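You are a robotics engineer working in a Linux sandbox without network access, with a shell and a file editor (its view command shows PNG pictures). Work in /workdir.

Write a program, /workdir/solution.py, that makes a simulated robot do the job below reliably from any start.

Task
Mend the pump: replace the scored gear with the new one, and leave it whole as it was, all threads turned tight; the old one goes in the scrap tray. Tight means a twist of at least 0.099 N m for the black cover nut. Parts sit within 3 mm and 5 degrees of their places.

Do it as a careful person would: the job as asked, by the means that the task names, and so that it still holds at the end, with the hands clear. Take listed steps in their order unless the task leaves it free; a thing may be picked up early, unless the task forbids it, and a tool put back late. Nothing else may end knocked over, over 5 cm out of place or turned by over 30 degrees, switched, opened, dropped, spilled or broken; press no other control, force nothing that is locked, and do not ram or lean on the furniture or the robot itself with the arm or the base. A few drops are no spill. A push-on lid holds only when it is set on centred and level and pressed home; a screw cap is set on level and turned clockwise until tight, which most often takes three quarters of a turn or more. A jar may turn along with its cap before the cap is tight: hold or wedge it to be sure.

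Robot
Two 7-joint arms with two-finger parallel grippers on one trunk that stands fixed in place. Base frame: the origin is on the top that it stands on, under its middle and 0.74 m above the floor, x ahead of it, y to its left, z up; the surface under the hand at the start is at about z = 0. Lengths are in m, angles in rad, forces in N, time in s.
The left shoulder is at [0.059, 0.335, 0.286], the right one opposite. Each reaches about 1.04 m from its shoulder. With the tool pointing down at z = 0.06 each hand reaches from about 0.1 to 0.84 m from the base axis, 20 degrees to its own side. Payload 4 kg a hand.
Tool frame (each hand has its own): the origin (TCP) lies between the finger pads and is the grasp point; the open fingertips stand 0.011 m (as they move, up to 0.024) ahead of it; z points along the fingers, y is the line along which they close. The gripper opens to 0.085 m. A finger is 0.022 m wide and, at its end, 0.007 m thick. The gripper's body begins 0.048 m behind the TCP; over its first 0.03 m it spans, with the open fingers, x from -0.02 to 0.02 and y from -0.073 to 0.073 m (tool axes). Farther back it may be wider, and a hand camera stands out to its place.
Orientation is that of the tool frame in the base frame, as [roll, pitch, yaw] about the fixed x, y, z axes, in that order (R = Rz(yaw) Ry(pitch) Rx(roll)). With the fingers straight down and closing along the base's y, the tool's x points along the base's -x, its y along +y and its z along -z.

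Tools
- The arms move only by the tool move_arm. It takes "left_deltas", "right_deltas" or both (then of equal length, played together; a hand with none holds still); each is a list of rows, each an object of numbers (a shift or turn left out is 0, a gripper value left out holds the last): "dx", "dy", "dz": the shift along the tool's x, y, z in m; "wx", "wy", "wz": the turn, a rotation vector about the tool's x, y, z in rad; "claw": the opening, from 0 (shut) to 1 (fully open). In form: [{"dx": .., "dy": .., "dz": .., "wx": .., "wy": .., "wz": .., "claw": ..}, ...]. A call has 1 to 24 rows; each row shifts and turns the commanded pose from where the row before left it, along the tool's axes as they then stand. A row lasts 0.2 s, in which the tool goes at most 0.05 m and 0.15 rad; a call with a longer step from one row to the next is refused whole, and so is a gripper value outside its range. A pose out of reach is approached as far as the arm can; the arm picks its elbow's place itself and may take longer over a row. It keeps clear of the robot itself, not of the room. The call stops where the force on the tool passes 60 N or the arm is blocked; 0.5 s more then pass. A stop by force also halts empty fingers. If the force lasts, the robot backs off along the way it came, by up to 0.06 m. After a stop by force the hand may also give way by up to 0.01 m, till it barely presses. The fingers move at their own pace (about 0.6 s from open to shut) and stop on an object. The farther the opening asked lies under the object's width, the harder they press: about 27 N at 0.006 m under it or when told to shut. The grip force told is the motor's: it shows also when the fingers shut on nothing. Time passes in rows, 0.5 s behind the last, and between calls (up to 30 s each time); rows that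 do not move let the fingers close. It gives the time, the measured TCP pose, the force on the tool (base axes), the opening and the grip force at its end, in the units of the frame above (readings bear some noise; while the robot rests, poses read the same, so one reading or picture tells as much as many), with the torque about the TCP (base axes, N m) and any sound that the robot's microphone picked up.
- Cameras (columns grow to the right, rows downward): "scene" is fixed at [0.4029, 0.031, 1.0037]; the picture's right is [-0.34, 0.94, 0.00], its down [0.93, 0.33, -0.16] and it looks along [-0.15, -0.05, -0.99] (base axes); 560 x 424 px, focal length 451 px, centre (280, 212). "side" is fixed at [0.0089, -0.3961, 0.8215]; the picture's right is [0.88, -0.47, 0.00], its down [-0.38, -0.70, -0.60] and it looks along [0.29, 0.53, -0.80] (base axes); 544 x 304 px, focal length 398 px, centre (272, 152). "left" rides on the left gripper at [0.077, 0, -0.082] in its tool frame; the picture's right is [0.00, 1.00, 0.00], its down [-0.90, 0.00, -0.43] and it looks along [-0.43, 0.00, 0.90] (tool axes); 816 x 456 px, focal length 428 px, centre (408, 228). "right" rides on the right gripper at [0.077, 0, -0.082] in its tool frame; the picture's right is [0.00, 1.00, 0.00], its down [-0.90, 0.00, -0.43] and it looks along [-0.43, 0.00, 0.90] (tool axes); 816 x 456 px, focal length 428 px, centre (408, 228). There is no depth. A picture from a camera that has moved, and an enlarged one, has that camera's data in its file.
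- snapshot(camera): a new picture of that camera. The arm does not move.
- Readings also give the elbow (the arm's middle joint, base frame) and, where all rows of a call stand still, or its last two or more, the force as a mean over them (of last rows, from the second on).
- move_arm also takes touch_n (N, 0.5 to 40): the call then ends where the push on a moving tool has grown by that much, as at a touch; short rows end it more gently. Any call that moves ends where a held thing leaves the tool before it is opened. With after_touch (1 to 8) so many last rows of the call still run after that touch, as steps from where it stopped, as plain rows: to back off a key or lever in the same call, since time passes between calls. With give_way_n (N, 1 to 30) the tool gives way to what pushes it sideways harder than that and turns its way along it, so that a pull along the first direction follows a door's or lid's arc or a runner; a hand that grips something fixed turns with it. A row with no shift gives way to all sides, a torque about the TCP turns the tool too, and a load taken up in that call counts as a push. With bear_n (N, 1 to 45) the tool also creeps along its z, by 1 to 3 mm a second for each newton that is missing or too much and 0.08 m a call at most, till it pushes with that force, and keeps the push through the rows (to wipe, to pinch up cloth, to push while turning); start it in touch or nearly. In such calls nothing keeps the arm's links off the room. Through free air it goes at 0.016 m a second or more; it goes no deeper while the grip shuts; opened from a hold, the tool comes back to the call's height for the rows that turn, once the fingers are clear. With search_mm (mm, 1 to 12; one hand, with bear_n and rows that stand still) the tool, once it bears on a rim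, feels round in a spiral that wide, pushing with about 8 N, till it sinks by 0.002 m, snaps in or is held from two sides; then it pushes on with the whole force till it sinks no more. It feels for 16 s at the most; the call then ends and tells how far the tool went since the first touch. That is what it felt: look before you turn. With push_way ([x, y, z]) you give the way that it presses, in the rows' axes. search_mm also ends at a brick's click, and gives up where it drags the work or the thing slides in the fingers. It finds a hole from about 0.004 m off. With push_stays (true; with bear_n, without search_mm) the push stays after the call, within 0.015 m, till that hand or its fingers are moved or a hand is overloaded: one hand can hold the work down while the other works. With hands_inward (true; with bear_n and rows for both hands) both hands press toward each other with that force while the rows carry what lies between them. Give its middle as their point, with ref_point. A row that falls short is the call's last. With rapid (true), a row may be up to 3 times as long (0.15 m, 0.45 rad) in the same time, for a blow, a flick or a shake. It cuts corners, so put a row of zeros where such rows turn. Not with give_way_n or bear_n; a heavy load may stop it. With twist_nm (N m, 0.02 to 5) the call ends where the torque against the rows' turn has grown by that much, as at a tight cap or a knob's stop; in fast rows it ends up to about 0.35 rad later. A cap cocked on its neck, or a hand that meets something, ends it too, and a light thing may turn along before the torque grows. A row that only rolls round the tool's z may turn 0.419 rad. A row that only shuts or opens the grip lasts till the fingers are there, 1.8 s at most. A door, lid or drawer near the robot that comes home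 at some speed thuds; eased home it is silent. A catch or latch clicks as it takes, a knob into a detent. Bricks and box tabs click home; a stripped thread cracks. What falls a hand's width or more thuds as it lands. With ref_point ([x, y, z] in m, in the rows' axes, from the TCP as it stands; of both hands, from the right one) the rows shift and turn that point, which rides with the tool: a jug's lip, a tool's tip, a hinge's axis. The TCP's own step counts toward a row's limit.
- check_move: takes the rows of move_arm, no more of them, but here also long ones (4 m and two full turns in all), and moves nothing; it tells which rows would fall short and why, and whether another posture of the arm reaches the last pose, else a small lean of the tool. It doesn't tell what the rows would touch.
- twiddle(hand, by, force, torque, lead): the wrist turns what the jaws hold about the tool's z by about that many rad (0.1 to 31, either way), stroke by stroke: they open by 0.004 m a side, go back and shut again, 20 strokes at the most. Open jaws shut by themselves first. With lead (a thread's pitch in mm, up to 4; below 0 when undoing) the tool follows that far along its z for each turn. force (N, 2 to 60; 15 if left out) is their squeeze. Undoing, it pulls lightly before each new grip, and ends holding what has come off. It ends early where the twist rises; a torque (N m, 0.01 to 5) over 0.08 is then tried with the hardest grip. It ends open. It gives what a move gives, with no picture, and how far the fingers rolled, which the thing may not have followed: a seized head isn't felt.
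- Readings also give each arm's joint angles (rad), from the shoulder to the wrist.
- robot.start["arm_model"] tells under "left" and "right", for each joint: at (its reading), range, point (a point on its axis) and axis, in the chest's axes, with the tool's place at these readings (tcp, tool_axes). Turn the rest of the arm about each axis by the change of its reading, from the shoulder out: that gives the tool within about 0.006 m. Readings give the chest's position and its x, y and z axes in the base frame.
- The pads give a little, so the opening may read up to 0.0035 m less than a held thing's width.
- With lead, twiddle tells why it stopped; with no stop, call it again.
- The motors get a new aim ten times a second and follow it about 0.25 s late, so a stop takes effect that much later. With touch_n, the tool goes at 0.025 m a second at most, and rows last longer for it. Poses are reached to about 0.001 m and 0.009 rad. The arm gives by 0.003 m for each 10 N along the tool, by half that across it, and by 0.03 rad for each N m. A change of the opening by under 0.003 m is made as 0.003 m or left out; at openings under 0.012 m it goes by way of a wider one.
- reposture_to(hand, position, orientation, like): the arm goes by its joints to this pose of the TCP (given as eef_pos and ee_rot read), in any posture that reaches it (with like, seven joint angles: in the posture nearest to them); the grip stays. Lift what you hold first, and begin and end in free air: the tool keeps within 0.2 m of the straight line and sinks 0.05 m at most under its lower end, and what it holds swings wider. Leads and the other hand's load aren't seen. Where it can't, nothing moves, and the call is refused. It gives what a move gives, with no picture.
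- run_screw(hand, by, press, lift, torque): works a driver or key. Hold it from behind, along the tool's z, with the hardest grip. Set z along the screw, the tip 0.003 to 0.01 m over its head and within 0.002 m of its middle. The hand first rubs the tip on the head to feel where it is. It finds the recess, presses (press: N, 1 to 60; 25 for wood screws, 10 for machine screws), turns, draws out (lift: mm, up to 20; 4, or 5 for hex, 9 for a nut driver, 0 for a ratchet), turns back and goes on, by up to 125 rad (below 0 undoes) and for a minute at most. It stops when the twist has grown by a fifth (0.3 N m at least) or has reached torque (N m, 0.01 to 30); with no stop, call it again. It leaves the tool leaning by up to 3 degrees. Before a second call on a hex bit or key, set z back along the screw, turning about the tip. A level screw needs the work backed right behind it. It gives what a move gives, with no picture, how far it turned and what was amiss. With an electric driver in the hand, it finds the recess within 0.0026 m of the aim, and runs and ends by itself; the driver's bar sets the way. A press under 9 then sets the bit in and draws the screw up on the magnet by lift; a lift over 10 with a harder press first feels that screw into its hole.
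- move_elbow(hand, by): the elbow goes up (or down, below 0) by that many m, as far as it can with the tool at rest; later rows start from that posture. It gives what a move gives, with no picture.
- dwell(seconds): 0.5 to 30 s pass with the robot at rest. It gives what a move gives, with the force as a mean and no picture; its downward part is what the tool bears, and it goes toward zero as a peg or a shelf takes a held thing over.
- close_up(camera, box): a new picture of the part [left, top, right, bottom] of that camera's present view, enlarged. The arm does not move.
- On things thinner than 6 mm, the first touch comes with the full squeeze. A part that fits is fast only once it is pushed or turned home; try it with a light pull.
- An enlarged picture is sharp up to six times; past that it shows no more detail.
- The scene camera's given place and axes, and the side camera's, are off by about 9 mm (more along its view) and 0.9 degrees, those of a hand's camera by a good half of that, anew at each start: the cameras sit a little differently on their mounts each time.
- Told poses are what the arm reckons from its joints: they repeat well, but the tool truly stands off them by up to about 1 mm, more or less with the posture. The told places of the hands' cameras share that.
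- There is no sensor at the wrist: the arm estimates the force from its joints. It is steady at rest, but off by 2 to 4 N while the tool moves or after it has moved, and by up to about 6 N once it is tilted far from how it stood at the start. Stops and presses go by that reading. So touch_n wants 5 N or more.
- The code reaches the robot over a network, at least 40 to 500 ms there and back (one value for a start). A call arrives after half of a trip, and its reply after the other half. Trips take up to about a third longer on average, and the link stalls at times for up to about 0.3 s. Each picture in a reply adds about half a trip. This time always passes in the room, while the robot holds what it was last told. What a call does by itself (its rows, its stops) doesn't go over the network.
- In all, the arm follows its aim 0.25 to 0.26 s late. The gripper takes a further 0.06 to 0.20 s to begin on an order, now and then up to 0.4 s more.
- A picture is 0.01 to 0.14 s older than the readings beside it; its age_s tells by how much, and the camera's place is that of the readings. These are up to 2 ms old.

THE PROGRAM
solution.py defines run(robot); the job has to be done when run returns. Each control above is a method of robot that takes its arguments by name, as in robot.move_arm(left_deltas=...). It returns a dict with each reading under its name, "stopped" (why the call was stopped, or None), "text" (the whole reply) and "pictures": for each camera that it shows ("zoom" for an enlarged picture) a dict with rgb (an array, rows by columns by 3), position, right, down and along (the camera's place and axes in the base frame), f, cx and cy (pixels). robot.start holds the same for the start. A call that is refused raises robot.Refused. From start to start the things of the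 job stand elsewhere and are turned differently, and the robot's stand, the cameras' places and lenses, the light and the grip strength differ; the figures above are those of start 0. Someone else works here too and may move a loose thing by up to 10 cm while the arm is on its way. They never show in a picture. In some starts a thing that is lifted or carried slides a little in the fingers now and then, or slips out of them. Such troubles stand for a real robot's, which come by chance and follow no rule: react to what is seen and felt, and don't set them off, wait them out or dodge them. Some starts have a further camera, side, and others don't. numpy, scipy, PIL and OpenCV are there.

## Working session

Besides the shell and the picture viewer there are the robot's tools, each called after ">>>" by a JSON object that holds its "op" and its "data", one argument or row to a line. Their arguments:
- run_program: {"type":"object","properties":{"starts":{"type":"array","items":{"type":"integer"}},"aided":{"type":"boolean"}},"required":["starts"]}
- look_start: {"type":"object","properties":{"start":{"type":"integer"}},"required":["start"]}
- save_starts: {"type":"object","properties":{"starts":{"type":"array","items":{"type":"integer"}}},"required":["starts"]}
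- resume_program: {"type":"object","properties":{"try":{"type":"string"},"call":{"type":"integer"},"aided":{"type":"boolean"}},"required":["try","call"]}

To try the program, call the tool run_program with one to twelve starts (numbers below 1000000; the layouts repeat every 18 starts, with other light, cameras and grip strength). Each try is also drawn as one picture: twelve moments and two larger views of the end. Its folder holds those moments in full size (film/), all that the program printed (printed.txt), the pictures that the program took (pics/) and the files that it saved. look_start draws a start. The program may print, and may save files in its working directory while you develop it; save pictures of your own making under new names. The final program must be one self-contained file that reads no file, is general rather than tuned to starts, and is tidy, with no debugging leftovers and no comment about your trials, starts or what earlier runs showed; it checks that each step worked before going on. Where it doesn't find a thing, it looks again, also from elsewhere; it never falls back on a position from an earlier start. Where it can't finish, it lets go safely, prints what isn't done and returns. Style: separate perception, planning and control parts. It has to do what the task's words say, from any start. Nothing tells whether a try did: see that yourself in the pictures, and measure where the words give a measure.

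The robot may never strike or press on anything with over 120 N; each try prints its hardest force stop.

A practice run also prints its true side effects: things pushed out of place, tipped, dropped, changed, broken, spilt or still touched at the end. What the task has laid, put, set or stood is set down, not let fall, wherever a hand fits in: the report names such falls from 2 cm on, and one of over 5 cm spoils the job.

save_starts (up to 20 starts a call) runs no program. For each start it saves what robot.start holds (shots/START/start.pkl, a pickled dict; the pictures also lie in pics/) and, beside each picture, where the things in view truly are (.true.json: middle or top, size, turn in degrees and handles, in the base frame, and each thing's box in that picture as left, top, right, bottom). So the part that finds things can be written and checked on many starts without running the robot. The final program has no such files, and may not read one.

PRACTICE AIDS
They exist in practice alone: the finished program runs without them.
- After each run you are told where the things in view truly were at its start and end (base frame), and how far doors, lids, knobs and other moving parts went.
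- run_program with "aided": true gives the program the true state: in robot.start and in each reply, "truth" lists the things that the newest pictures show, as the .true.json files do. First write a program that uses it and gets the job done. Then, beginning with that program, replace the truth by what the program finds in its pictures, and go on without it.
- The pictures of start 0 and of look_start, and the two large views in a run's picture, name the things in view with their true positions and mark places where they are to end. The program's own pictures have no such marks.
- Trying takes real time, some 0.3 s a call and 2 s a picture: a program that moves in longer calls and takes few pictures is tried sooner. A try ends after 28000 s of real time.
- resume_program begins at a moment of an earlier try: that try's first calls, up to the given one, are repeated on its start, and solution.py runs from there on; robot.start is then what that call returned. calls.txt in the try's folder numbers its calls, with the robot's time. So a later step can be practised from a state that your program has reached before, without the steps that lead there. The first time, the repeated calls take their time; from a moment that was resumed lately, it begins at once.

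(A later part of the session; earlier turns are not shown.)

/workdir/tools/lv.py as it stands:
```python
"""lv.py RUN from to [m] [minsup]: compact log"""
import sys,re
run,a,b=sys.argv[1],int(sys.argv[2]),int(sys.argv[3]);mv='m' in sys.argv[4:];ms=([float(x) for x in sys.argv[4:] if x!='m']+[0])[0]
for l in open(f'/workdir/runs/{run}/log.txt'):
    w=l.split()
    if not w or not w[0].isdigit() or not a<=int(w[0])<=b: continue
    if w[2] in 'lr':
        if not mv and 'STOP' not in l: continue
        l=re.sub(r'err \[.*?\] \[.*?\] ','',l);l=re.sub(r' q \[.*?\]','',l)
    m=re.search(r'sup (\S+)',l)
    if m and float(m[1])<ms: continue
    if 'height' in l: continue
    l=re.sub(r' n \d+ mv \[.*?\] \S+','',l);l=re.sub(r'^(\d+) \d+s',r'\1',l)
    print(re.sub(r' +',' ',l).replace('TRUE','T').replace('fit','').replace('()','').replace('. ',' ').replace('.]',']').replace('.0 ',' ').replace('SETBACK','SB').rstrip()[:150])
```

>>> {"op": "run_program", "data": {
  "starts": [52,53,54,57],
  "aided": true
}}

```text
start 52: the program ran to its end; ended at 885 s after 400 calls; force stops 0; side effects: none; picture: runs/023_start52/film.png
truly, at the start (base frame, m): drive gear middle [0.223, -0.11, 0.075], turned -72.0 degrees; new gear middle [0.137, 0.13, 0.037], turned -15.0 degrees; gear cover middle [0.223, -0.085, 0.082], turned -90.0 degrees; black cover nut middle [0.223, -0.038, 0.082], turned -90.0 degrees; black cover nut middle [0.185, -0.132, 0.082], turned -90.0 degrees; black cover nut middle [0.261, -0.132, 0.082], turned -90.0 degrees; scrap tray top [0.269, -0.281, 0.004], turned -87.0 degrees; gear pump leaflet middle [0.528, -0.034, 0.133], turned -90.0 degrees; crane pump handle middle [0.751, -0.281, 0.374], turned to -0.0 degrees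 (shut 0.0, open 40.0); blue work t-shirt middle [0.194, -0.564, 0.039], its own corners (two of the hem, then the upper outer ends) [[0.075, -0.508, 0.002], [0.15, -0.541, 0.002], [0.175, -0.63, 0.001], [0.126, -0.436, 0.001]], the middle of its top edge [0.313, -0.586, 0.002], 14% lying open; gear pump body middle [0.223, -0.089, 0.051], turned -90.0 degrees; oil pump board middle [0.223, -0.089, 0.011], turned -90.0 degrees; crane release valve middle [0.826, -0.206, 0.18], turned to 0.0 degrees (shut 0.0, open 90.0)
truly, at the end (base frame, m): drive gear middle [0.224, -0.11, 0.075], turned -72.0 degrees; new gear middle [0.137, 0.13, 0.037], turned -15.0 degrees; gear cover middle [0.223, -0.085, 0.082], turned -90.0 degrees; black cover nut middle [0.288, -0.205, 0.006], turned -84.0 degrees; black cover nut middle [0.186, -0.132, 0.082], turned -90.0 degrees; black cover nut middle [0.262, -0.132, 0.082], turned -90.0 degrees; scrap tray top [0.269, -0.281, 0.004], turned -87.0 degrees; crane pump handle middle [0.751, -0.281, 0.374], turned to -0.0 degrees (shut 0.0, open 40.0); folded work t-shirt middle [0.445, 0.363, 0.029], turned -89.0 degrees; folded work t-shirt middle [0.438, 0.361, 0.009], turned -91.0 degrees
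truly, parts that move: crane pump handle turns from 0 (shut) to 40 (open) degrees: -0 at the start, -0 to -0 on the way, -0 at the end; crane release valve turns from 0 (shut) to 90 (open) degrees: 0 at the start, 0 to 0 on the way, 0 at the end
Setback: no place stays free for the first nut.
Setback: no place stays free for the first nut.
Setback: no place stays free for the first nut.
Setback: no place stays free for the first nut.
Setback: no place stays free for the first nut.
Setback: no place stays free for the first nut.
Setback: no place stays free for the first nut.
Setback: no place stays free for the first nut.
Setback: no place stays free for the first nut.
Setback: no place stays free for the first nut.
Setback: no place stays free for the first nut.
Setback: no place stays free for the first nut.
Stopped: no place stays free for the first nut. Not done: taking off the first nut, taking off the second nut, taking off the third nut, taking off the cover, scrapping the scored gear, fitting the new gear, putting the cover back, putting the first nut back.
Setback: no place stays free for the first nut.
Setback: the first nut has left the fingers.

start 53: the program ran to its end; ended at 1347 s after 429 calls; force stops 0; side effects: none; picture: runs/023_start53/film.png
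truly, at the start (base frame, m): drive gear middle [0.294, 0.031, 0.075], turned -72.0 degrees; new gear middle [0.251, 0.241, 0.037], turned -177.0 degrees; gear cover middle [0.294, 0.056, 0.082], turned -90.0 degrees; black cover nut middle [0.294, 0.103, 0.082], turned -90.0 degrees; black cover nut middle [0.256, 0.009, 0.082], turned -90.0 degrees; black cover nut middle [0.332, 0.009, 0.082], turned -90.0 degrees; scrap tray top [0.332, -0.168, 0.004], turned -100.0 degrees; gear pump leaflet middle [0.599, 0.108, 0.133], turned -90.0 degrees; gear pump body middle [0.294, 0.052, 0.051], turned -90.0 degrees; scrap tray middle [0.332, -0.168, 0.015], turned -100.0 degrees; crane pump handle middle [0.822, -0.14, 0.374], turned to -0.0 degrees (shut 0.0, open 40.0); gear board middle [0.296, 0.245, 0.007], turned -90.0 degrees; oil pump board middle [0.294, 0.052, 0.011], turned -90.0 degrees; blue work t-shirt middle [0.265, -0.423, 0.039], its own corners (two of the hem, then the upper outer ends) [[0.145, -0.367, 0.002], [0.22, -0.399, 0.002], [0.245, -0.489, 0.001], [0.197, -0.295, 0.001]], the middle of its top edge [0.384, -0.445, 0.002], 14% lying open
truly, at the end (base frame, m): drive gear middle [0.294, 0.031, 0.075], turned -71.0 degrees; new gear middle [0.251, 0.241, 0.037], turned -177.0 degrees; gear cover middle [0.438, 0.054, 0.014], turned -90.0 degrees; black cover nut middle [0.418, -0.045, 0.006], turned 30.0 degrees; black cover nut middle [0.379, -0.076, 0.006], turned 30.0 degrees; black cover nut middle [0.221, -0.085, 0.006], turned 30.0 degrees; scored gear middle [0.294, 0.071, 0.077], turned -90.0 degrees; scrap tray top [0.332, -0.168, 0.004], turned -100.0 degrees; blue work t-shirt middle [0.265, -0.423, 0.039], its own corners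 (two of the hem, then the upper outer ends) [[0.145, -0.367, 0.002], [0.22, -0.399, 0.002], [0.245, -0.489, 0.001], [0.197, -0.295, 0.001]], the middle of its top edge [0.384, -0.445, 0.002], 14% lying open; folded work t-shirt middle [0.516, 0.505, 0.029], turned -89.0 degrees
truly, parts that move: crane pump handle turns from 0 (shut) to 40 (open) degrees: -0 at the start, -0 to -0 on the way, -0 at the end
Setback: no place stays free for the third nut.
Setback: the cover has left the fingers.
Setback: the scored gear has left the fingers.
Setback: the scored gear is not where it was.
Stopped: the scored gear is nowhere to be seen. Not done: scrapping the scored gear, fitting the new gear, putting the cover back, putting the first nut back.

start 54: the program ran to its end; ended at 1296 s after 405 calls; force stops 0; side effects: none; picture: runs/023_start54/film.png
truly, at the start (base frame, m): drive gear middle [0.294, 0.031, 0.075], turned -72.0 degrees; new gear middle [0.22, 0.214, 0.037], turned 87.0 degrees; gear cover middle [0.294, 0.056, 0.082], turned -90.0 degrees; black cover nut middle [0.294, 0.103, 0.082], turned -90.0 degrees; black cover nut middle [0.256, 0.009, 0.082], turned -90.0 degrees; black cover nut middle [0.332, 0.009, 0.082], turned -90.0 degrees; scrap tray top [0.339, -0.168, 0.004], turned -79.0 degrees; gear pump leaflet middle [0.599, 0.108, 0.133], turned -90.0 degrees; gear pump body middle [0.294, 0.052, 0.051], turned -90.0 degrees; gear board middle [0.296, 0.245, 0.007], turned -90.0 degrees; scrap tray middle [0.339, -0.168, 0.015], turned -79.0 degrees; oil pump board middle [0.294, 0.052, 0.011], turned -90.0 degrees; blue work t-shirt middle [0.265, -0.423, 0.039], its own corners (two of the hem, then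 the upper outer ends) [[0.145, -0.367, 0.002], [0.22, -0.399, 0.002], [0.245, -0.489, 0.001], [0.197, -0.295, 0.001]], the middle of its top edge [0.384, -0.445, 0.002], 14% lying open; folded work t-shirt middle [0.516, 0.505, 0.029], turned -89.0 degrees; folded work t-shirt middle [0.508, 0.503, 0.009], turned -91.0 degrees
truly, at the end (base frame, m): drive gear middle [0.294, 0.031, 0.075], turned -72.0 degrees; new gear middle [0.22, 0.214, 0.037], turned 87.0 degrees; gear cover middle [0.436, 0.054, 0.014], turned -90.0 degrees; black cover nut middle [0.415, -0.045, 0.006], turned 30.0 degrees; black cover nut middle [0.206, -0.085, 0.006], turned 30.0 degrees; black cover nut middle [0.253, -0.078, 0.006], turned 30.0 degrees; scored gear middle [0.297, 0.07, 0.084], turned -75.0 degrees; scrap tray top [0.339, -0.168, 0.004], turned -79.0 degrees; blue work t-shirt middle [0.265, -0.423, 0.039], its own corners (two of the hem, then the upper outer ends) [[0.145, -0.367, 0.002], [0.22, -0.399, 0.002], [0.245, -0.489, 0.001], [0.197, -0.295, 0.001]], the middle of its top edge [0.384, -0.445, 0.002], 14% lying open; folded work t-shirt middle [0.516, 0.505, 0.029], turned -89.0 degrees
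Setback: the cover has left the fingers.
Setback: the scored gear has left the fingers.
Setback: the scored gear is not where it was.
Stopped: the scored gear is nowhere to be seen. Not done: scrapping the scored gear, fitting the new gear, putting the cover back, putting the first nut back.

start 57: the program ran to its end; ended at 1334 s after 410 calls; force stops 0; side effects: none; picture: runs/023_start57/film.png
truly, at the start (base frame, m): drive gear middle [0.294, -0.039, 0.075], turned -72.0 degrees; new gear middle [0.25, 0.219, 0.037], turned 163.0 degrees; gear cover middle [0.294, -0.015, 0.082], turned -90.0 degrees; black cover nut middle [0.294, 0.033, 0.082], turned -90.0 degrees; black cover nut middle [0.256, -0.061, 0.082], turned -90.0 degrees; black cover nut middle [0.332, -0.061, 0.082], turned -90.0 degrees; scrap tray top [0.325, -0.243, 0.004], turned -89.0 degrees; gear pump leaflet middle [0.599, 0.037, 0.133], turned -90.0 degrees; gear board middle [0.296, 0.175, 0.007], turned -90.0 degrees; gear pump body middle [0.294, -0.018, 0.051], turned -90.0 degrees; blue work t-shirt middle [0.265, -0.494, 0.039], its own corners (two of the hem, then the upper outer ends) [[0.145, -0.437, 0.002], [0.22, -0.47, 0.002], [0.245, -0.56, 0.001], [0.197, -0.366, 0.001]], the middle of its top edge [0.384, -0.515, 0.002], 14% lying open; oil pump board middle [0.294, -0.018, 0.011], turned -90.0 degrees; scrap tray middle [0.325, -0.243, 0.015], turned -89.0 degrees; crane pump handle middle [0.822, -0.21, 0.374], turned to -0.0 degrees (shut 0.0, open 40.0); folded work t-shirt middle [0.516, 0.434, 0.029], turned -89.0 degrees; folded work t-shirt middle [0.508, 0.432, 0.009], turned -91.0 degrees
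truly, at the end (base frame, m): drive gear middle [0.294, -0.039, 0.075], turned -69.0 degrees; new gear middle [0.25, 0.219, 0.037], turned 163.0 degrees; gear cover middle [0.436, -0.015, 0.014], turned -90.0 degrees; black cover nut middle [0.424, -0.149, 0.006], turned 30.0 degrees; black cover nut middle [0.451, 0.096, 0.006], turned -89.0 degrees; black cover nut middle [0.295, -0.144, 0.006], turned 30.0 degrees; scored gear middle [0.294, 0.0, 0.083], turned -89.0 degrees; scrap tray top [0.325, -0.243, 0.004], turned -89.0 degrees; folded work t-shirt middle [0.516, 0.434, 0.029], turned -89.0 degrees; blue work t-shirt middle [0.265, -0.494, 0.039], its own corners (two of the hem, then the upper outer ends) [[0.145, -0.437, 0.002], [0.22, -0.47, 0.002], [0.245, -0.56, 0.001], [0.197, -0.366, 0.001]], the middle of its top edge [0.384, -0.515, 0.002], 14% lying open; folded work t-shirt middle [0.508, 0.432, 0.009], turned -91.0 degrees
truly, parts that move: crane pump handle turns from 0 (shut) to 40 (open) degrees: -0 at the start, -0 to -0 on the way, -0 at the end
Setback: the cover has left the fingers.
Setback: the scored gear has left the fingers.
Setback: the scored gear is not where it was.
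Stopped: the scored gear is nowhere to be seen. Not done: scrapping the scored gear, fitting the new gear, putting the cover back, putting the first nut back.
```

```bash
cd /workdir; a=$(grep -m1 "SETBACK" runs/023_start52/log.txt | cut -d' ' -f1); python tools/lv.py 023_start52 $((a-30)) $((a+6)) m | cut -c1-100; ls runs/023_start52/*.pkl | head -5; tail -8 runs/023_start52/log.txt | cut -c1-200
```

```text
75 l move 18 (223.7 -37.1 110.8) y61.1 t0.4 w 12.7 ff 36 F [ 0 -2 4]
76 l move 20 (223.9 -37.1 110.3) y-179.9 t0.3 w 20 ff 0 F [0 1 0]
77 #28 pump(True) (223.5 -88.5 0.6) y-0.1 t0 sup 0.89 T [224 -89 51] -90 0
77 #28 nut (223.4 -37.4 84.3) y0.8 t0 sup 0.91 T [224 -38 89] -89 0
78 l move 2 (224.2 -37.4 110.0) y-179.3 t0.2 w 12.7 ff 36 F [ 0 -1 0]
79 l move 18 (223.1 -37.7 110.8) y60.8 t0.2 w 12.7 ff 36 F [-1 -1 0]
80 l move 4 tou 8 (222.9 -37.2 117.6) y60.7 t0.2 w 12.7 ff 36 F [-1 -1 0]
81 l move 2 (223.1 -37.7 145.2) y60.6 t0.2 w 12.7 ff 36 F [-1 -1 -1]
82 l move 17 (367.2 -186.3 145.1) y-59.9 t0.2 w 12.7 ff 36 F [-1 1 2]
84 l move 16 (379.6 20 147.0) y179.8 t0.1 w 12.7 ff 36 F [-2 0 0]
86 l move 16 (367 -186.5 146.1) y-60.2 t0.2 w 12.7 ff 35 F [0 1 0]
88 l move 16 (378.8 20 146.5) y-179.8 t0.3 w 12.7 ff 36 F [ 0 -1 2]
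90 l move 16 (366.9 -186.4 146.9) y-60.2 t0.3 w 12.7 ff 36 F [0 2 1]
92 l move 16 (379.4 19.7 146.4) y180 t0.3 w 12.7 ff 36 F [ 0 -1 -1]
94 l move 16 (367.4 -186.5 146.9) y-60.2 t0.3 w 12.7 ff 36 F [0 0 1]
96 l move 16 (378.7 19.3 147.0) y-179.9 t0.2 w 12.7 ff 36 F [0 0 1]
98 l move 16 (367.6 -186.5 146.0) y-60 t0.3 w 12.7 ff 36 F [ 0 0 -1]
100 l move 16 (378.5 19.6 147.2) y-180 t0.4 w 12.7 ff 36 F [ 0 -1 1]
102 l move 16 (367.8 -186.1 146.6) y-59.7 t0.2 w 12.7 ff 36 F [0 0 1]
104 l move 16 (379.6 19.9 146.5) y-179.9 t0.3 w 12.7 ff 36 F [-1 -2 0]
105 SB no place stays free for the first nut
105 STEP 1 taking off the first nut
106 l move 16 (369.6 -186.5 146.2) y-60.5 t0.1 w 12.7 ff 36 F [-2 2 0]
108 l move 16 (379.6 19.9 146.2) y-180 t0.3 w 12.7 ff 36 F [-2 -2 1]
110 l move 16 (370 -187.1 147.2) y-60.1 t0.3 w 12.7 ff 36 F [1 0 0]
runs/023_start52/fits.pkl
runs/023_start52/state0.pkl
runs/023_start52/state1.pkl
runs/023_start52/stateS105.pkl
runs/023_start52/stateS129.pkl
392 866s   l move 16  (378.9 19.8 146.8) y-180.0 t0.2 err [-0.6  0.1  0.1] [ 0 -4  1] w 15.3 ff 30 F [ 0 -2  0] q [0.  2.4]  
393 866s SETBACK no place stays free for the first nut
394 870s   l move 16  (370.5 -186.5 146.9) y-60.0 t0.2 err [ 0.5 -0.1  0.2] [0 0 1] w 15.3 ff 30 F [1 0 0] q [0.6 0.3]  
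396 875s   l move 16  (379.2 20.3 146.4) y-179.7 t0.3 err [-0.3  0.6 -0.3] [0 2 5] w 15.3 ff 29 F [ 0 -2  0] q [0.  2.4]  
398 879s   l move 16  (369.0 -186.8 146.7) y-60.4 t0.2 err [-1.  -0.4  0. ] [ 2  1 -6] w 4.3 ff 32 F [1 1 1] q [0.6 0.3]  
398 879s SETBACK the first nut has left the fingers
399 880s   l move 1  (369.0 -186.6 146.7) y-59.9 t0.2 err [-1.  -0.2  0. ] [2 1 3] w 20.0 ff 0 F [1 1 0] q [0.6 0.3]  
400 885s   l move 18  (421.3 400.8 439.1) y10.4 t0.2 err [ 1.3  0.8 -0.9] [ 0  4 -4] w 20.0 ff 0 F [ 0 -1  1] q [1.2 0.3]  
```

```bash
cd /workdir && ls && wc -l src/*.py
```

```text
pics
runs
shots
solution.py
src
src_019
src_022
start0
tools
view
  126 src/a_geometry.py
  384 src/b_edges.py
  176 src/c_models.py
  382 src/d_seeing.py
  208 src/e_planning.py
  334 src/f_control.py
  181 src/g_job.py
 1791 total
```

```bash
cd /workdir && cat src/a_geometry.py src/b_edges.py
```

```text
"""Replaces the scored gear of a gear pump with the new one.

The nuts and the cover come off, the scored gear goes into the scrap tray, the new gear is meshed
with the drive gear, and the cover and the nuts go back on, each nut turned tight.

Parts: geometry, perception, planning, control, and the job itself. Poses are 4 x 4 matrices.
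"""
import contextlib
import functools
import itertools
import math
from dataclasses import dataclass

import cv2
import numpy as np
from scipy.spatial.transform import Rotation

MM = 1e-3
DEG = math.pi / 180
X, Y, Z = np.eye(3)
ATTEMPTS = 12


class Setback(Exception):
    """A step did not work out; it may be tried again."""


class Missing(Setback):
    """A thing is not where it was thought to be."""

    def __init__(self, thing):
        super().__init__(f"the {thing.name} is not where it was")
        self.thing = thing


class Slip(Setback):
    """A held part has left the fingers."""

    def __init__(self, part):
        super().__init__(f"the {part.name} has left the fingers")
        self.part = part


class Trouble(Exception):
    """A step did not work out and cannot be put right."""


# ======================================================================================
# Geometry
# ======================================================================================

def pose(position=(0, 0, 0), turn=(0, 0, 0)):
    """A pose from a position and a rotation vector."""
    T = np.eye(4)
    T[:3, :3] = cv2.Rodrigues(np.array(turn, float))[0]
    T[:3, 3] = position
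    return T


def upright(position, yaw=0.0):
    return pose(position, (0, 0, yaw))


def inverse(T):
    out = np.eye(4)
    out[:3, :3] = T[:3, :3].T
    out[:3, 3] = -T[:3, :3].T @ T[:3, 3]
    return out


def carry(T, points):
    return np.asarray(points) @ T[:3, :3].T + T[:3, 3]


def shifted(T, by):
    """The pose moved along the base axes."""
    return pose(by) @ T


def turn_of(T):
    return Rotation.from_matrix(T[:3, :3]).as_rotvec()


def yaw_of(T):
    return math.atan2(T[1, 0] - T[0, 1], T[0, 0] + T[1, 1])


def tilt_of(T):
    return math.acos(np.clip(T[2, 2], -1, 1))


def apart(A, B):
    """The distance and the angle between two poses."""
    between = inverse(A) @ B
    return length(between[:3, 3]), length(turn_of(between))


def blend(A, B, share):
    between = inverse(A) @ B
    return A @ pose(share * between[:3, 3], share * turn_of(between))


def on_ray(eye, points, height):
    """Where the rays from an eye through points are at this height."""
    rays = points - eye
    return eye + rays * (height - eye[2]) / rays[..., 2:]


def crossing(first, second):
    """Where two rays, each given by two points, come nearest to each other; and by how much they miss."""
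    (a, b), (c, d) = first, second
    shares = np.linalg.lstsq(np.column_stack([b - a, c - d]), c - a, rcond=None)[0]
    near, other = a + shares[0] * (b - a), c + shares[1] * (d - c)
    return (near + other) / 2, length(near - other)


def wrap(angle, period=2 * math.pi):
    return (angle + period / 2) % period - period / 2


def unit(v):
    return v / np.maximum(np.linalg.norm(v, axis=-1, keepdims=True), 1e-12)


def length(v):
    return float(np.linalg.norm(v))


# ======================================================================================
# Perception: edge models and fitting them to pictures
# ======================================================================================

def work_area(height, cell):
    """The places of a grid over the bench: rows along y, columns along x."""
    x, y = np.meshgrid(np.arange(0.04, 0.66, cell), np.arange(-0.52, 0.52, cell))
    return np.dstack([x, y, np.full_like(x, height)])


def ring(x, y, radius, corners=36, turn=0.0):
    angles = turn + np.arange(corners) * 2 * math.pi / corners
    return np.stack([x + radius * np.cos(angles), y + radius * np.sin(angles)], 1)


def hull(*outlines):
    points = np.concatenate(outlines)
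    return points[cv2.convexHull(points.astype(np.float32), returnPoints=False).ravel()]


class Shape:
    """The edges of a part, and a height map that tells which of them an eye can see.

    It is built from upright blocks and holes whose outlines run anticlockwise, in mm. The edges are
    sampled every `spacing` mm. `face` is the height of its most telling outline, and it looks the
    same after a turn by `period`. On a flat floor it can rest at any of `tilts`. A shape that is not
    `maskable` belongs to the gripper itself.
    """

    def __init__(self, radius, spacing, face=0.0, period=2 * math.pi, tilts=(0.0,), maskable=True):
        self.radius, self.spacing, self.face, self.period = radius, spacing, face, period
        self.tilts, self.maskable, self.bottom = tilts, maskable, 0.0
        self.cell, self.step = spacing / 8, 1.25 * spacing * MM
        self.heights = np.full((int(2 * radius / self.cell),) * 2, -np.inf, np.float32)
        self.samples = np.zeros((0, 13))

    def block(self, outline, foot, top, edges=("top", "sides")):
        inside = self._mask(outline)
        self.heights[inside] = np.maximum(self.heights[inside], top)
        self.bottom = min(self.bottom, foot)
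        self._outline(outline, foot, top, edges)

    def hole(self, outline, foot, top, edges=("top",)):
        inside = self._mask(outline)
        self.heights[inside] = np.minimum(self.heights[inside], foot)
        self._outline(outline[::-1], foot, top, edges)

    def _mask(self, outline):
        mask = np.zeros(self.heights.shape, np.uint8)
        cells = (outline + self.radius) / self.cell - 0.5
        cv2.fillPoly(mask, [np.round(cells * 16).astype(np.int32)], 1, shift=4)
        return mask > 0

    def _outline(self, outline, foot, top, edges):
        """Adds samples as rows of: point, tangent, normals of the two faces, smooth or not."""
        corners = np.pad(outline, ((0, 0), (0, 1)))
        sides = np.roll(corners, -1, 0) - corners
        spans = np.linalg.norm(sides, axis=1)
        tangents = unit(sides)
        normals = np.cross(tangents, Z)
        count = max(12, round(spans.sum() / self.spacing))
        along = (np.arange(count) + 0.37) * spans.sum() / count
        side = np.searchsorted(np.cumsum(spans), along)
        rim = corners[side] + tangents[side] * (along - (np.cumsum(spans) - spans)[side])[:, None]
        if "top" in edges:
            self._add(rim + top * Z, tangents[side], normals[side], Z, False)
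        if "foot" in edges:
            self._add(rim + foot * Z, tangents[side], normals[side], -Z, False)
        if "sides" in edges:
            before = np.roll(normals, 1, 0)
            smooth = (before * normals).sum(1) > math.cos(35 * DEG)
            count = max(1, round((top - foot) / self.spacing))
            for height in foot + (np.arange(count) + 0.5) * (top - foot) / count:
                self._add(corners + height * Z, Z, before, normals, smooth)

    def _add(self, points, tangents, first, second, smooth):
        columns = np.broadcast_arrays(points, tangents, first, second)
        flags = np.broadcast_to(smooth, len(points))[:, None]
        self.samples = np.vstack([self.samples, np.hstack([*columns, flags])])

    def drop(self, unwanted):
        """Leaves out the samples for which unwanted(x, y, z) holds."""
        self.samples = self.samples[~unwanted(*self.samples[:, :3].T)]

    def visible(self, eye):
        """Which samples are edges in sight of an eye at this place (m, in the shape's frame)."""
        rows = self.samples
        rays = unit(eye / MM - rows[:, :3])
        first, second = (rows[:, 6:9] * rays).sum(1) > 0, (rows[:, 9:12] * rays).sum(1) > 0
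        index = np.flatnonzero(np.where(rows[:, 12] > 0, first != second, first | second))
        starts = rows[index, :3] + 2.5 * self.cell * unit(rows[index, 6:9] + rows[index, 9:12])
        steps = self.cell * np.cumsum(np.linspace(1, 10, 60))
        return index[~self.contains(starts[:, None] + steps[:, None] * rays[index, None]).any(1)]

    def contains(self, points):
        """Which points (mm, in the shape's frame) lie inside it."""
        cells = np.clip(((points[..., :2] + self.radius) / self.cell).astype(int), 0, len(self.heights) - 1)
        return (self.bottom < points[..., 2]) & (points[..., 2] < self.heights[cells[..., 1], cells[..., 0]])

    def lowest(self, T):
        """The height of the shape's lowest point when it is at this pose."""
        return carry(T, self.samples[:, :3] * MM)[:, 2].min()

    def middle(self):
        return self.samples[:, :3].mean(0) * MM

    def box(self, margin=0.0):
        """The corners (m) of a box round the shape."""
        low, high = self.samples[:, :3].min(0) * MM - margin, self.samples[:, :3].max(0) * MM + margin
        return np.array(list(itertools.product(*zip(low, high))))

    def edges(self, eye):
        """The points (m) and tangents of the edges in sight."""
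        rows = self.samples[self.visible(eye)]
        return rows[:, :3] * MM, rows[:, 3:6]


class View:
    """One picture, with the camera's pose in the base frame."""

    def __init__(self, picture, camera):
        self.rgb = np.asarray(picture["rgb"], np.float32)
        self.f = picture["f"]
        self.centre = np.array([picture["cx"], picture["cy"]]) - 0.5
        self.camera = camera
        self.clear = np.zeros(self.rgb.shape[:2], np.uint8)
        self.clear[3:-3, 3:-3] = 1
        self._blurred, self._directions = {}, {}

    def pixels(self, points):
        """Where points given in the camera's frame show."""
        return self.centre + self.f * points[..., :2] / np.maximum(points[..., 2:], 1e-3)

    def project(self, points):
        return self.pixels(carry(inverse(self.camera), points))

    def hide(self, points):
        """Marks the part of the picture that a convex body (camera's frame) covers."""
        fill(self.clear, self.pixels(points), 0)

    def shows_in(self, bodies, places):
        """Which of these places show within the outline of a convex body."""
        mask = np.zeros_like(self.clear)
        for points in bodies:
            fill(mask, self.project(points), 1)
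        return lookup(mask, self.project(places), cv2.INTER_NEAREST) > 0

    def is_clear(self, pixels):
        return lookup(self.clear, pixels, cv2.INTER_NEAREST) > 0

    def blurred(self, sigma):
        level = max(0, round(2 * math.log2(sigma / 0.7)))
        if level not in self._blurred:
            self._blurred[level] = cv2.GaussianBlur(self.rgb, (0, 0), 0.7 * 2 ** (level / 2))
        return self._blurred[level]

    def directions(self, sigma):
        level = max(0, round(math.log2(sigma)))
        if level not in self._directions:
            self._directions[level] = edge_directions(self.blurred(1.0), 2.0 ** level)
        return self._directions[level]

    def plan(self, height, cell):
        """The work area as it would look from straight above if it all lay at this height.

        Gives the image, which of its cells are in sight, and their places.
        """
        places = work_area(height, cell)
        pixels = self.project(places)
        blur = 0.4 * cell * self.f / (self.camera[2, 3] - height)
        return lookup(self.blurred(blur), pixels), self.is_clear(pixels), places

    def lines(self, T, points, tangents):
        """Pixels and unit normals of edges of a shape that stands at T in the camera's frame."""
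        here = self.pixels(carry(T, points))
        along = unit(self.pixels(carry(T, points + 1e-4 * tangents)) - here)
        return here, along[:, ::-1] * (1, -1)

    def nearest_edges(self, pixels, normals, reach):
        """How far along its normal each pixel lies from a clear edge, and how clear that is (0 to 1)."""
        step = max(0.6, reach / 9)
        offsets = np.arange(-11, 12) * step
        across = pixels[:, None] + offsets[:, None] * normals[:, None]
        along = normals[:, None, ::-1] * (1, -1) * max(step, 1.5)
        image = self.blurred(0.8 * step)
        profile = sum(lookup(image, across + k * along) for k in (-1, 0, 1)) / 3
        slope = np.linalg.norm(profile[:, 2:] - profile[:, :-2], axis=2)
        contrast = slope / (profile[:, 1:-1].mean(2) + 25)
        left, middle, right = slope[:, :-2], slope[:, 1:-1], slope[:, 2:]
        strength = np.where((middle > left) & (middle >= right), contrast[:, 1:-1], 0)
        strength = strength ** 2 / (strength ** 2 + 0.1 ** 2)
        best = np.argmax(strength * np.exp(-(offsets[2:-2] / reach) ** 2), axis=1)
        rows = np.arange(len(pixels))
        left, middle, right = left[rows, best], middle[rows, best], right[rows, best]
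        fraction = 0.5 * (right - left) / np.maximum(2 * middle - left - right, 1e-6)
        return offsets[2:-2][best] + np.clip(fraction, -1, 1) * step, strength[rows, best]


def edge_tensor(image):
    """The squared gradient times the cosine and the sine of twice its angle, and by itself."""
    image = np.log(image + 15)
    gx, gy = (cv2.Sobel(image, -1, *order, scale=1 / 8) for order in ((1, 0), (0, 1)))
    xx, yy, xy = (cv2.transform(a * b, np.ones((1, 3))) for a, b in ((gx, gx), (gy, gy), (gx, gy)))
    return np.dstack([xx - yy, 2 * xy, xx + yy])


def edge_directions(image, sigma):
    """Cosine and sine of twice the gradient's angle, fading to 0 where there is no edge."""
    tensor = cv2.GaussianBlur(edge_tensor(image), (0, 0), 1.0)
    return cv2.GaussianBlur(tensor[..., :2] / (tensor[..., 2:] + 0.03 ** 2), (0, 0), sigma)


def fill(image, pixels, value):
    """Paints the hull of some pixel positions."""
    return cv2.fillConvexPoly(image, cv2.convexHull(np.round(pixels).astype(np.int32)), value)


def doubled(normals):
    return np.stack([2 * normals[:, 0] ** 2 - 1, 2 * normals[:, 0] * normals[:, 1]], 1)


def lookup(image, pixels, how=cv2.INTER_LINEAR):
    """The image's values at any array of pixel positions; 0 outside it."""
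    flat = pixels.reshape(-1, 2).astype(np.float32)
    padded = np.zeros((len(flat) // 1024 + 1, 1024, 2), np.float32)
    padded.reshape(-1, 2)[:len(flat)] = flat
    values = cv2.remap(image, padded, None, how).reshape(-1, *image.shape[2:])
    return values[:len(flat)].reshape(*pixels.shape[:-1], *image.shape[2:])


def sighted(shape, view, T):
    """The edges of a shape at T (camera's frame) that the picture should show."""
    points, tangents = shape.edges(inverse(T)[:3, 3])
    pixels = view.pixels(carry(T, points))
    inside = np.all((pixels > 3) & (pixels < np.array(view.clear.shape[::-1]) - 4), axis=1)
    keep = view.is_clear(pixels) if shape.maskable else inside
    return points[keep], tangents[keep]


def adjust(sightings, spread, reaches):
    """Finds the parameters that lay edge models on the edges in pictures.

    Each sighting is (shape, view, place); place(x) gives the shape's pose in the camera's frame.
    `spread` is how far each parameter may well lie from 0, `reaches` how far (m) to look for an
    edge in each round. Returns the parameters, and the share of each model's edges that were found.
    """
    spread = np.asarray(spread, float)
    x = np.zeros(len(spread))
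    for reach in reaches:
        matches = []
        for shape, view, place in sightings:
            T = place(x)
            points, tangents = sighted(shape, view, T)
            if len(points) < 12:
                matches.append(None)
                continue
            pixels, normals = view.lines(T, points, tangents)
            scale = max(2.0, reach * view.f / carry(T, points)[:, 2].mean())
            offsets, strength = view.nearest_edges(pixels, normals, scale)
            matches.append((points, pixels + offsets[:, None] * normals, normals, strength, scale / 3))
        found = [(view, place, match) for (_, view, place), match in zip(sightings, matches) if match]
        if not found:
            return x, [0.0] * len(sightings)

        def misses(x):
            return np.concatenate([((view.pixels(carry(place(x), m[0])) - m[1]) * m[2]).sum(1) / m[4]
                                   for view, place, m in found])

        strength = np.concatenate([m[3] for *_, m in found])
        miss = misses(x)
        slopes = np.stack([(misses(x + 1e-3 * row) - miss) / 1e-3 for row in np.diag(spread)], 1)
        change = np.zeros(len(x))
        for _ in range(5):
            weights = 0.25 * strength / (1 + (miss + slopes @ change) ** 2) ** 2
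            normal = slopes.T @ (slopes * weights[:, None]) + np.eye(len(x))
            change = -np.linalg.solve(normal, slopes.T @ (weights * miss) + x / spread)
        x = x + change * spread
    hits = iter(np.split((np.abs(misses(x)) < 1.5) & (strength > 0.3), np.cumsum([len(m[0]) for *_, m in found])))
    return x, [float(next(hits).mean()) if match else 0.0 for match in matches]


def even_support(shape, view, T):
    """The share of a shape's edges that are found, with its lower, middle and upper third counting alike."""
    seen = inverse(view.camera) @ T
    points, tangents = sighted(shape, view, seen)
    if len(points) < 12:
        return 0.0
    scale = max(2.0, 0.2 * shape.step * view.f / seen[2, 3])
    offsets, strength = view.nearest_edges(*view.lines(seen, points, tangents), scale)
    thirds = (2.99 * points[:, 2] / shape.box()[:, 2].max()).astype(int)
    weights = 1 / np.maximum(np.bincount(thirds), 60)
    return float(np.average((np.abs(offsets) < scale / 2) & (strength > 0.3), weights=weights[thirds]))


def agreement(shape, view, T, shifts, tolerance):
    """For a shape at T, moved by each shift (camera's frame): how well the picture's edges follow it."""
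    points, tangents = shape.edges(inverse(T)[:3, 3])
    if len(points) < 12:
        return np.zeros(len(shifts))
    pick = np.linspace(0, len(points) - 1, min(160, len(points))).astype(int)
    _, normals = view.lines(T, points[pick], tangents[pick])
    pixels = view.pixels((carry(T, points[pick]) + shifts[:, None]).astype(np.float32))
    votes = (lookup(view.directions(tolerance * view.f / T[2, 3]), pixels) * doubled(normals)).sum(2)
    if not shape.maskable:
        return votes.mean(1)
    clear = view.is_clear(pixels)
    return (votes * clear).sum(1) / np.maximum(clear.sum(1), 0.4 * len(pick))


def grid(spans, steps):
    """All combinations of evenly spaced values within plus or minus each span."""
    axes = [np.linspace(-span, span, 2 * math.ceil(span / step - 1e-6) + 1)
            for span, step in np.broadcast(spans, steps)]
    return np.stack(np.meshgrid(*axes, indexing="ij"), -1).reshape(-1, len(axes))


def change(x):
    """A pose from a shift and three turns: about z first, then about y, then about x."""
    return pose(x[:3], x[3] * X) @ pose(turn=x[4] * Y) @ pose(turn=x[5] * Z)


def locate(shape, view, frame, spans, spread, within, tries=3):
    """Finds a shape that is expected at frame @ within; gives its pose and the share of edges found.

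    It is searched within `spans` (three shifts and three turns of the frame). What has no span may
    still be off by `spread`.
    """
    spans = np.asarray(spans, float)
    step = shape.step
    seen = inverse(view.camera) @ frame
    shifts = grid(spans[:3], step)
    starts = []
    for turn in grid(spans[3:], step / (0.6 * shape.radius * MM)):
        T = seen @ change([0, 0, 0, *turn]) @ within
        scores = agreement(shape, view, T, shifts @ seen[:3, :3].T, step / 2)
        starts.append((scores.max(), np.r_[shifts[scores.argmax()], turn]))
    spread = np.where(spans > 0, np.maximum(spans, spread), spread)
    found = []
    for start in [np.zeros(6)] + [start for _, start in sorted(starts, key=lambda item: -item[0])[:tries]]:
        x, (support,) = adjust([(shape, view, lambda x: seen @ change(start + x) @ within)], spread,
                               step * np.array([1.2, 0.8, 0.5, 0.3, 0.2]))
        found.append((frame @ change(start + x) @ within, support))
    return max(found, key=lambda item: item[1])


def peaks(score, places, apart, count):
    """The cells of the highest scores, at least `apart` (m) from one another."""
    score = score.copy()
    for _ in range(count):
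        cell = np.unravel_index(np.argmax(score), score.shape)
        if score[cell] <= 0:
            return
        yield cell
        score[np.abs(places[..., :2] - places[cell][:2]).max(2) < apart] = 0


def scan(shape, view, floor, count):
    """The likeliest poses anywhere in the picture of a shape that stands upright at this height."""
    cell = 0.75 * shape.step
    image, clear, places = view.plan(floor + shape.face * MM, cell)
    field = edge_directions(image, 0.7) * cv2.erode(clear.astype(np.uint8), np.ones((7, 7)))[..., None]
    rim = shape.samples[(np.abs(shape.samples[:, 2] - shape.face) < 0.01) & (shape.samples[:, 5] == 0)]
    half = math.ceil(np.linalg.norm(rim[:, :2], axis=1).max() * MM / cell)
    best, best_yaw = np.zeros(clear.shape, np.float32), np.zeros(clear.shape, np.float32)
    for yaw in np.arange(0, shape.period, min(2 / half, shape.period / 6)):
        turn = upright((0, 0, 0), yaw)
        columns, rows = (np.round(carry(turn, rim[:, :3])[:, :2] * MM / cell).astype(int) + half).T
        kernel = np.zeros((2 * half + 1, 2 * half + 1, 2), np.float32)
        np.add.at(kernel, (rows, columns), -doubled(carry(turn, rim[:, 3:6])) / len(rim))
        score = sum(cv2.filter2D(field[..., k], -1, kernel[..., k]) for k in (0, 1))
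        best_yaw[score > best] = yaw
        best = np.maximum(best, score)
    return [upright((*places[cell][:2], floor), best_yaw[cell]) for cell in peaks(best, places, half * cell, count)]


def patchiness(view, radius):
    """For places on the bench: how much a patch of this radius, unlike what is round it, has edges in all directions."""
    image, clear, places = view.plan(0, radius / 8)
    tensor = edge_tensor(image) * cv2.erode(clear.astype(np.uint8), np.ones((7, 7)))[..., None]
    tensor = cv2.GaussianBlur(tensor / np.sqrt(tensor[..., 2:] + 0.03 ** 2), (0, 0), 5)
    corners = tensor[..., 2] - np.linalg.norm(tensor[..., :2], axis=2)
    return corners - cv2.GaussianBlur(corners, (0, 0), 16), places
```

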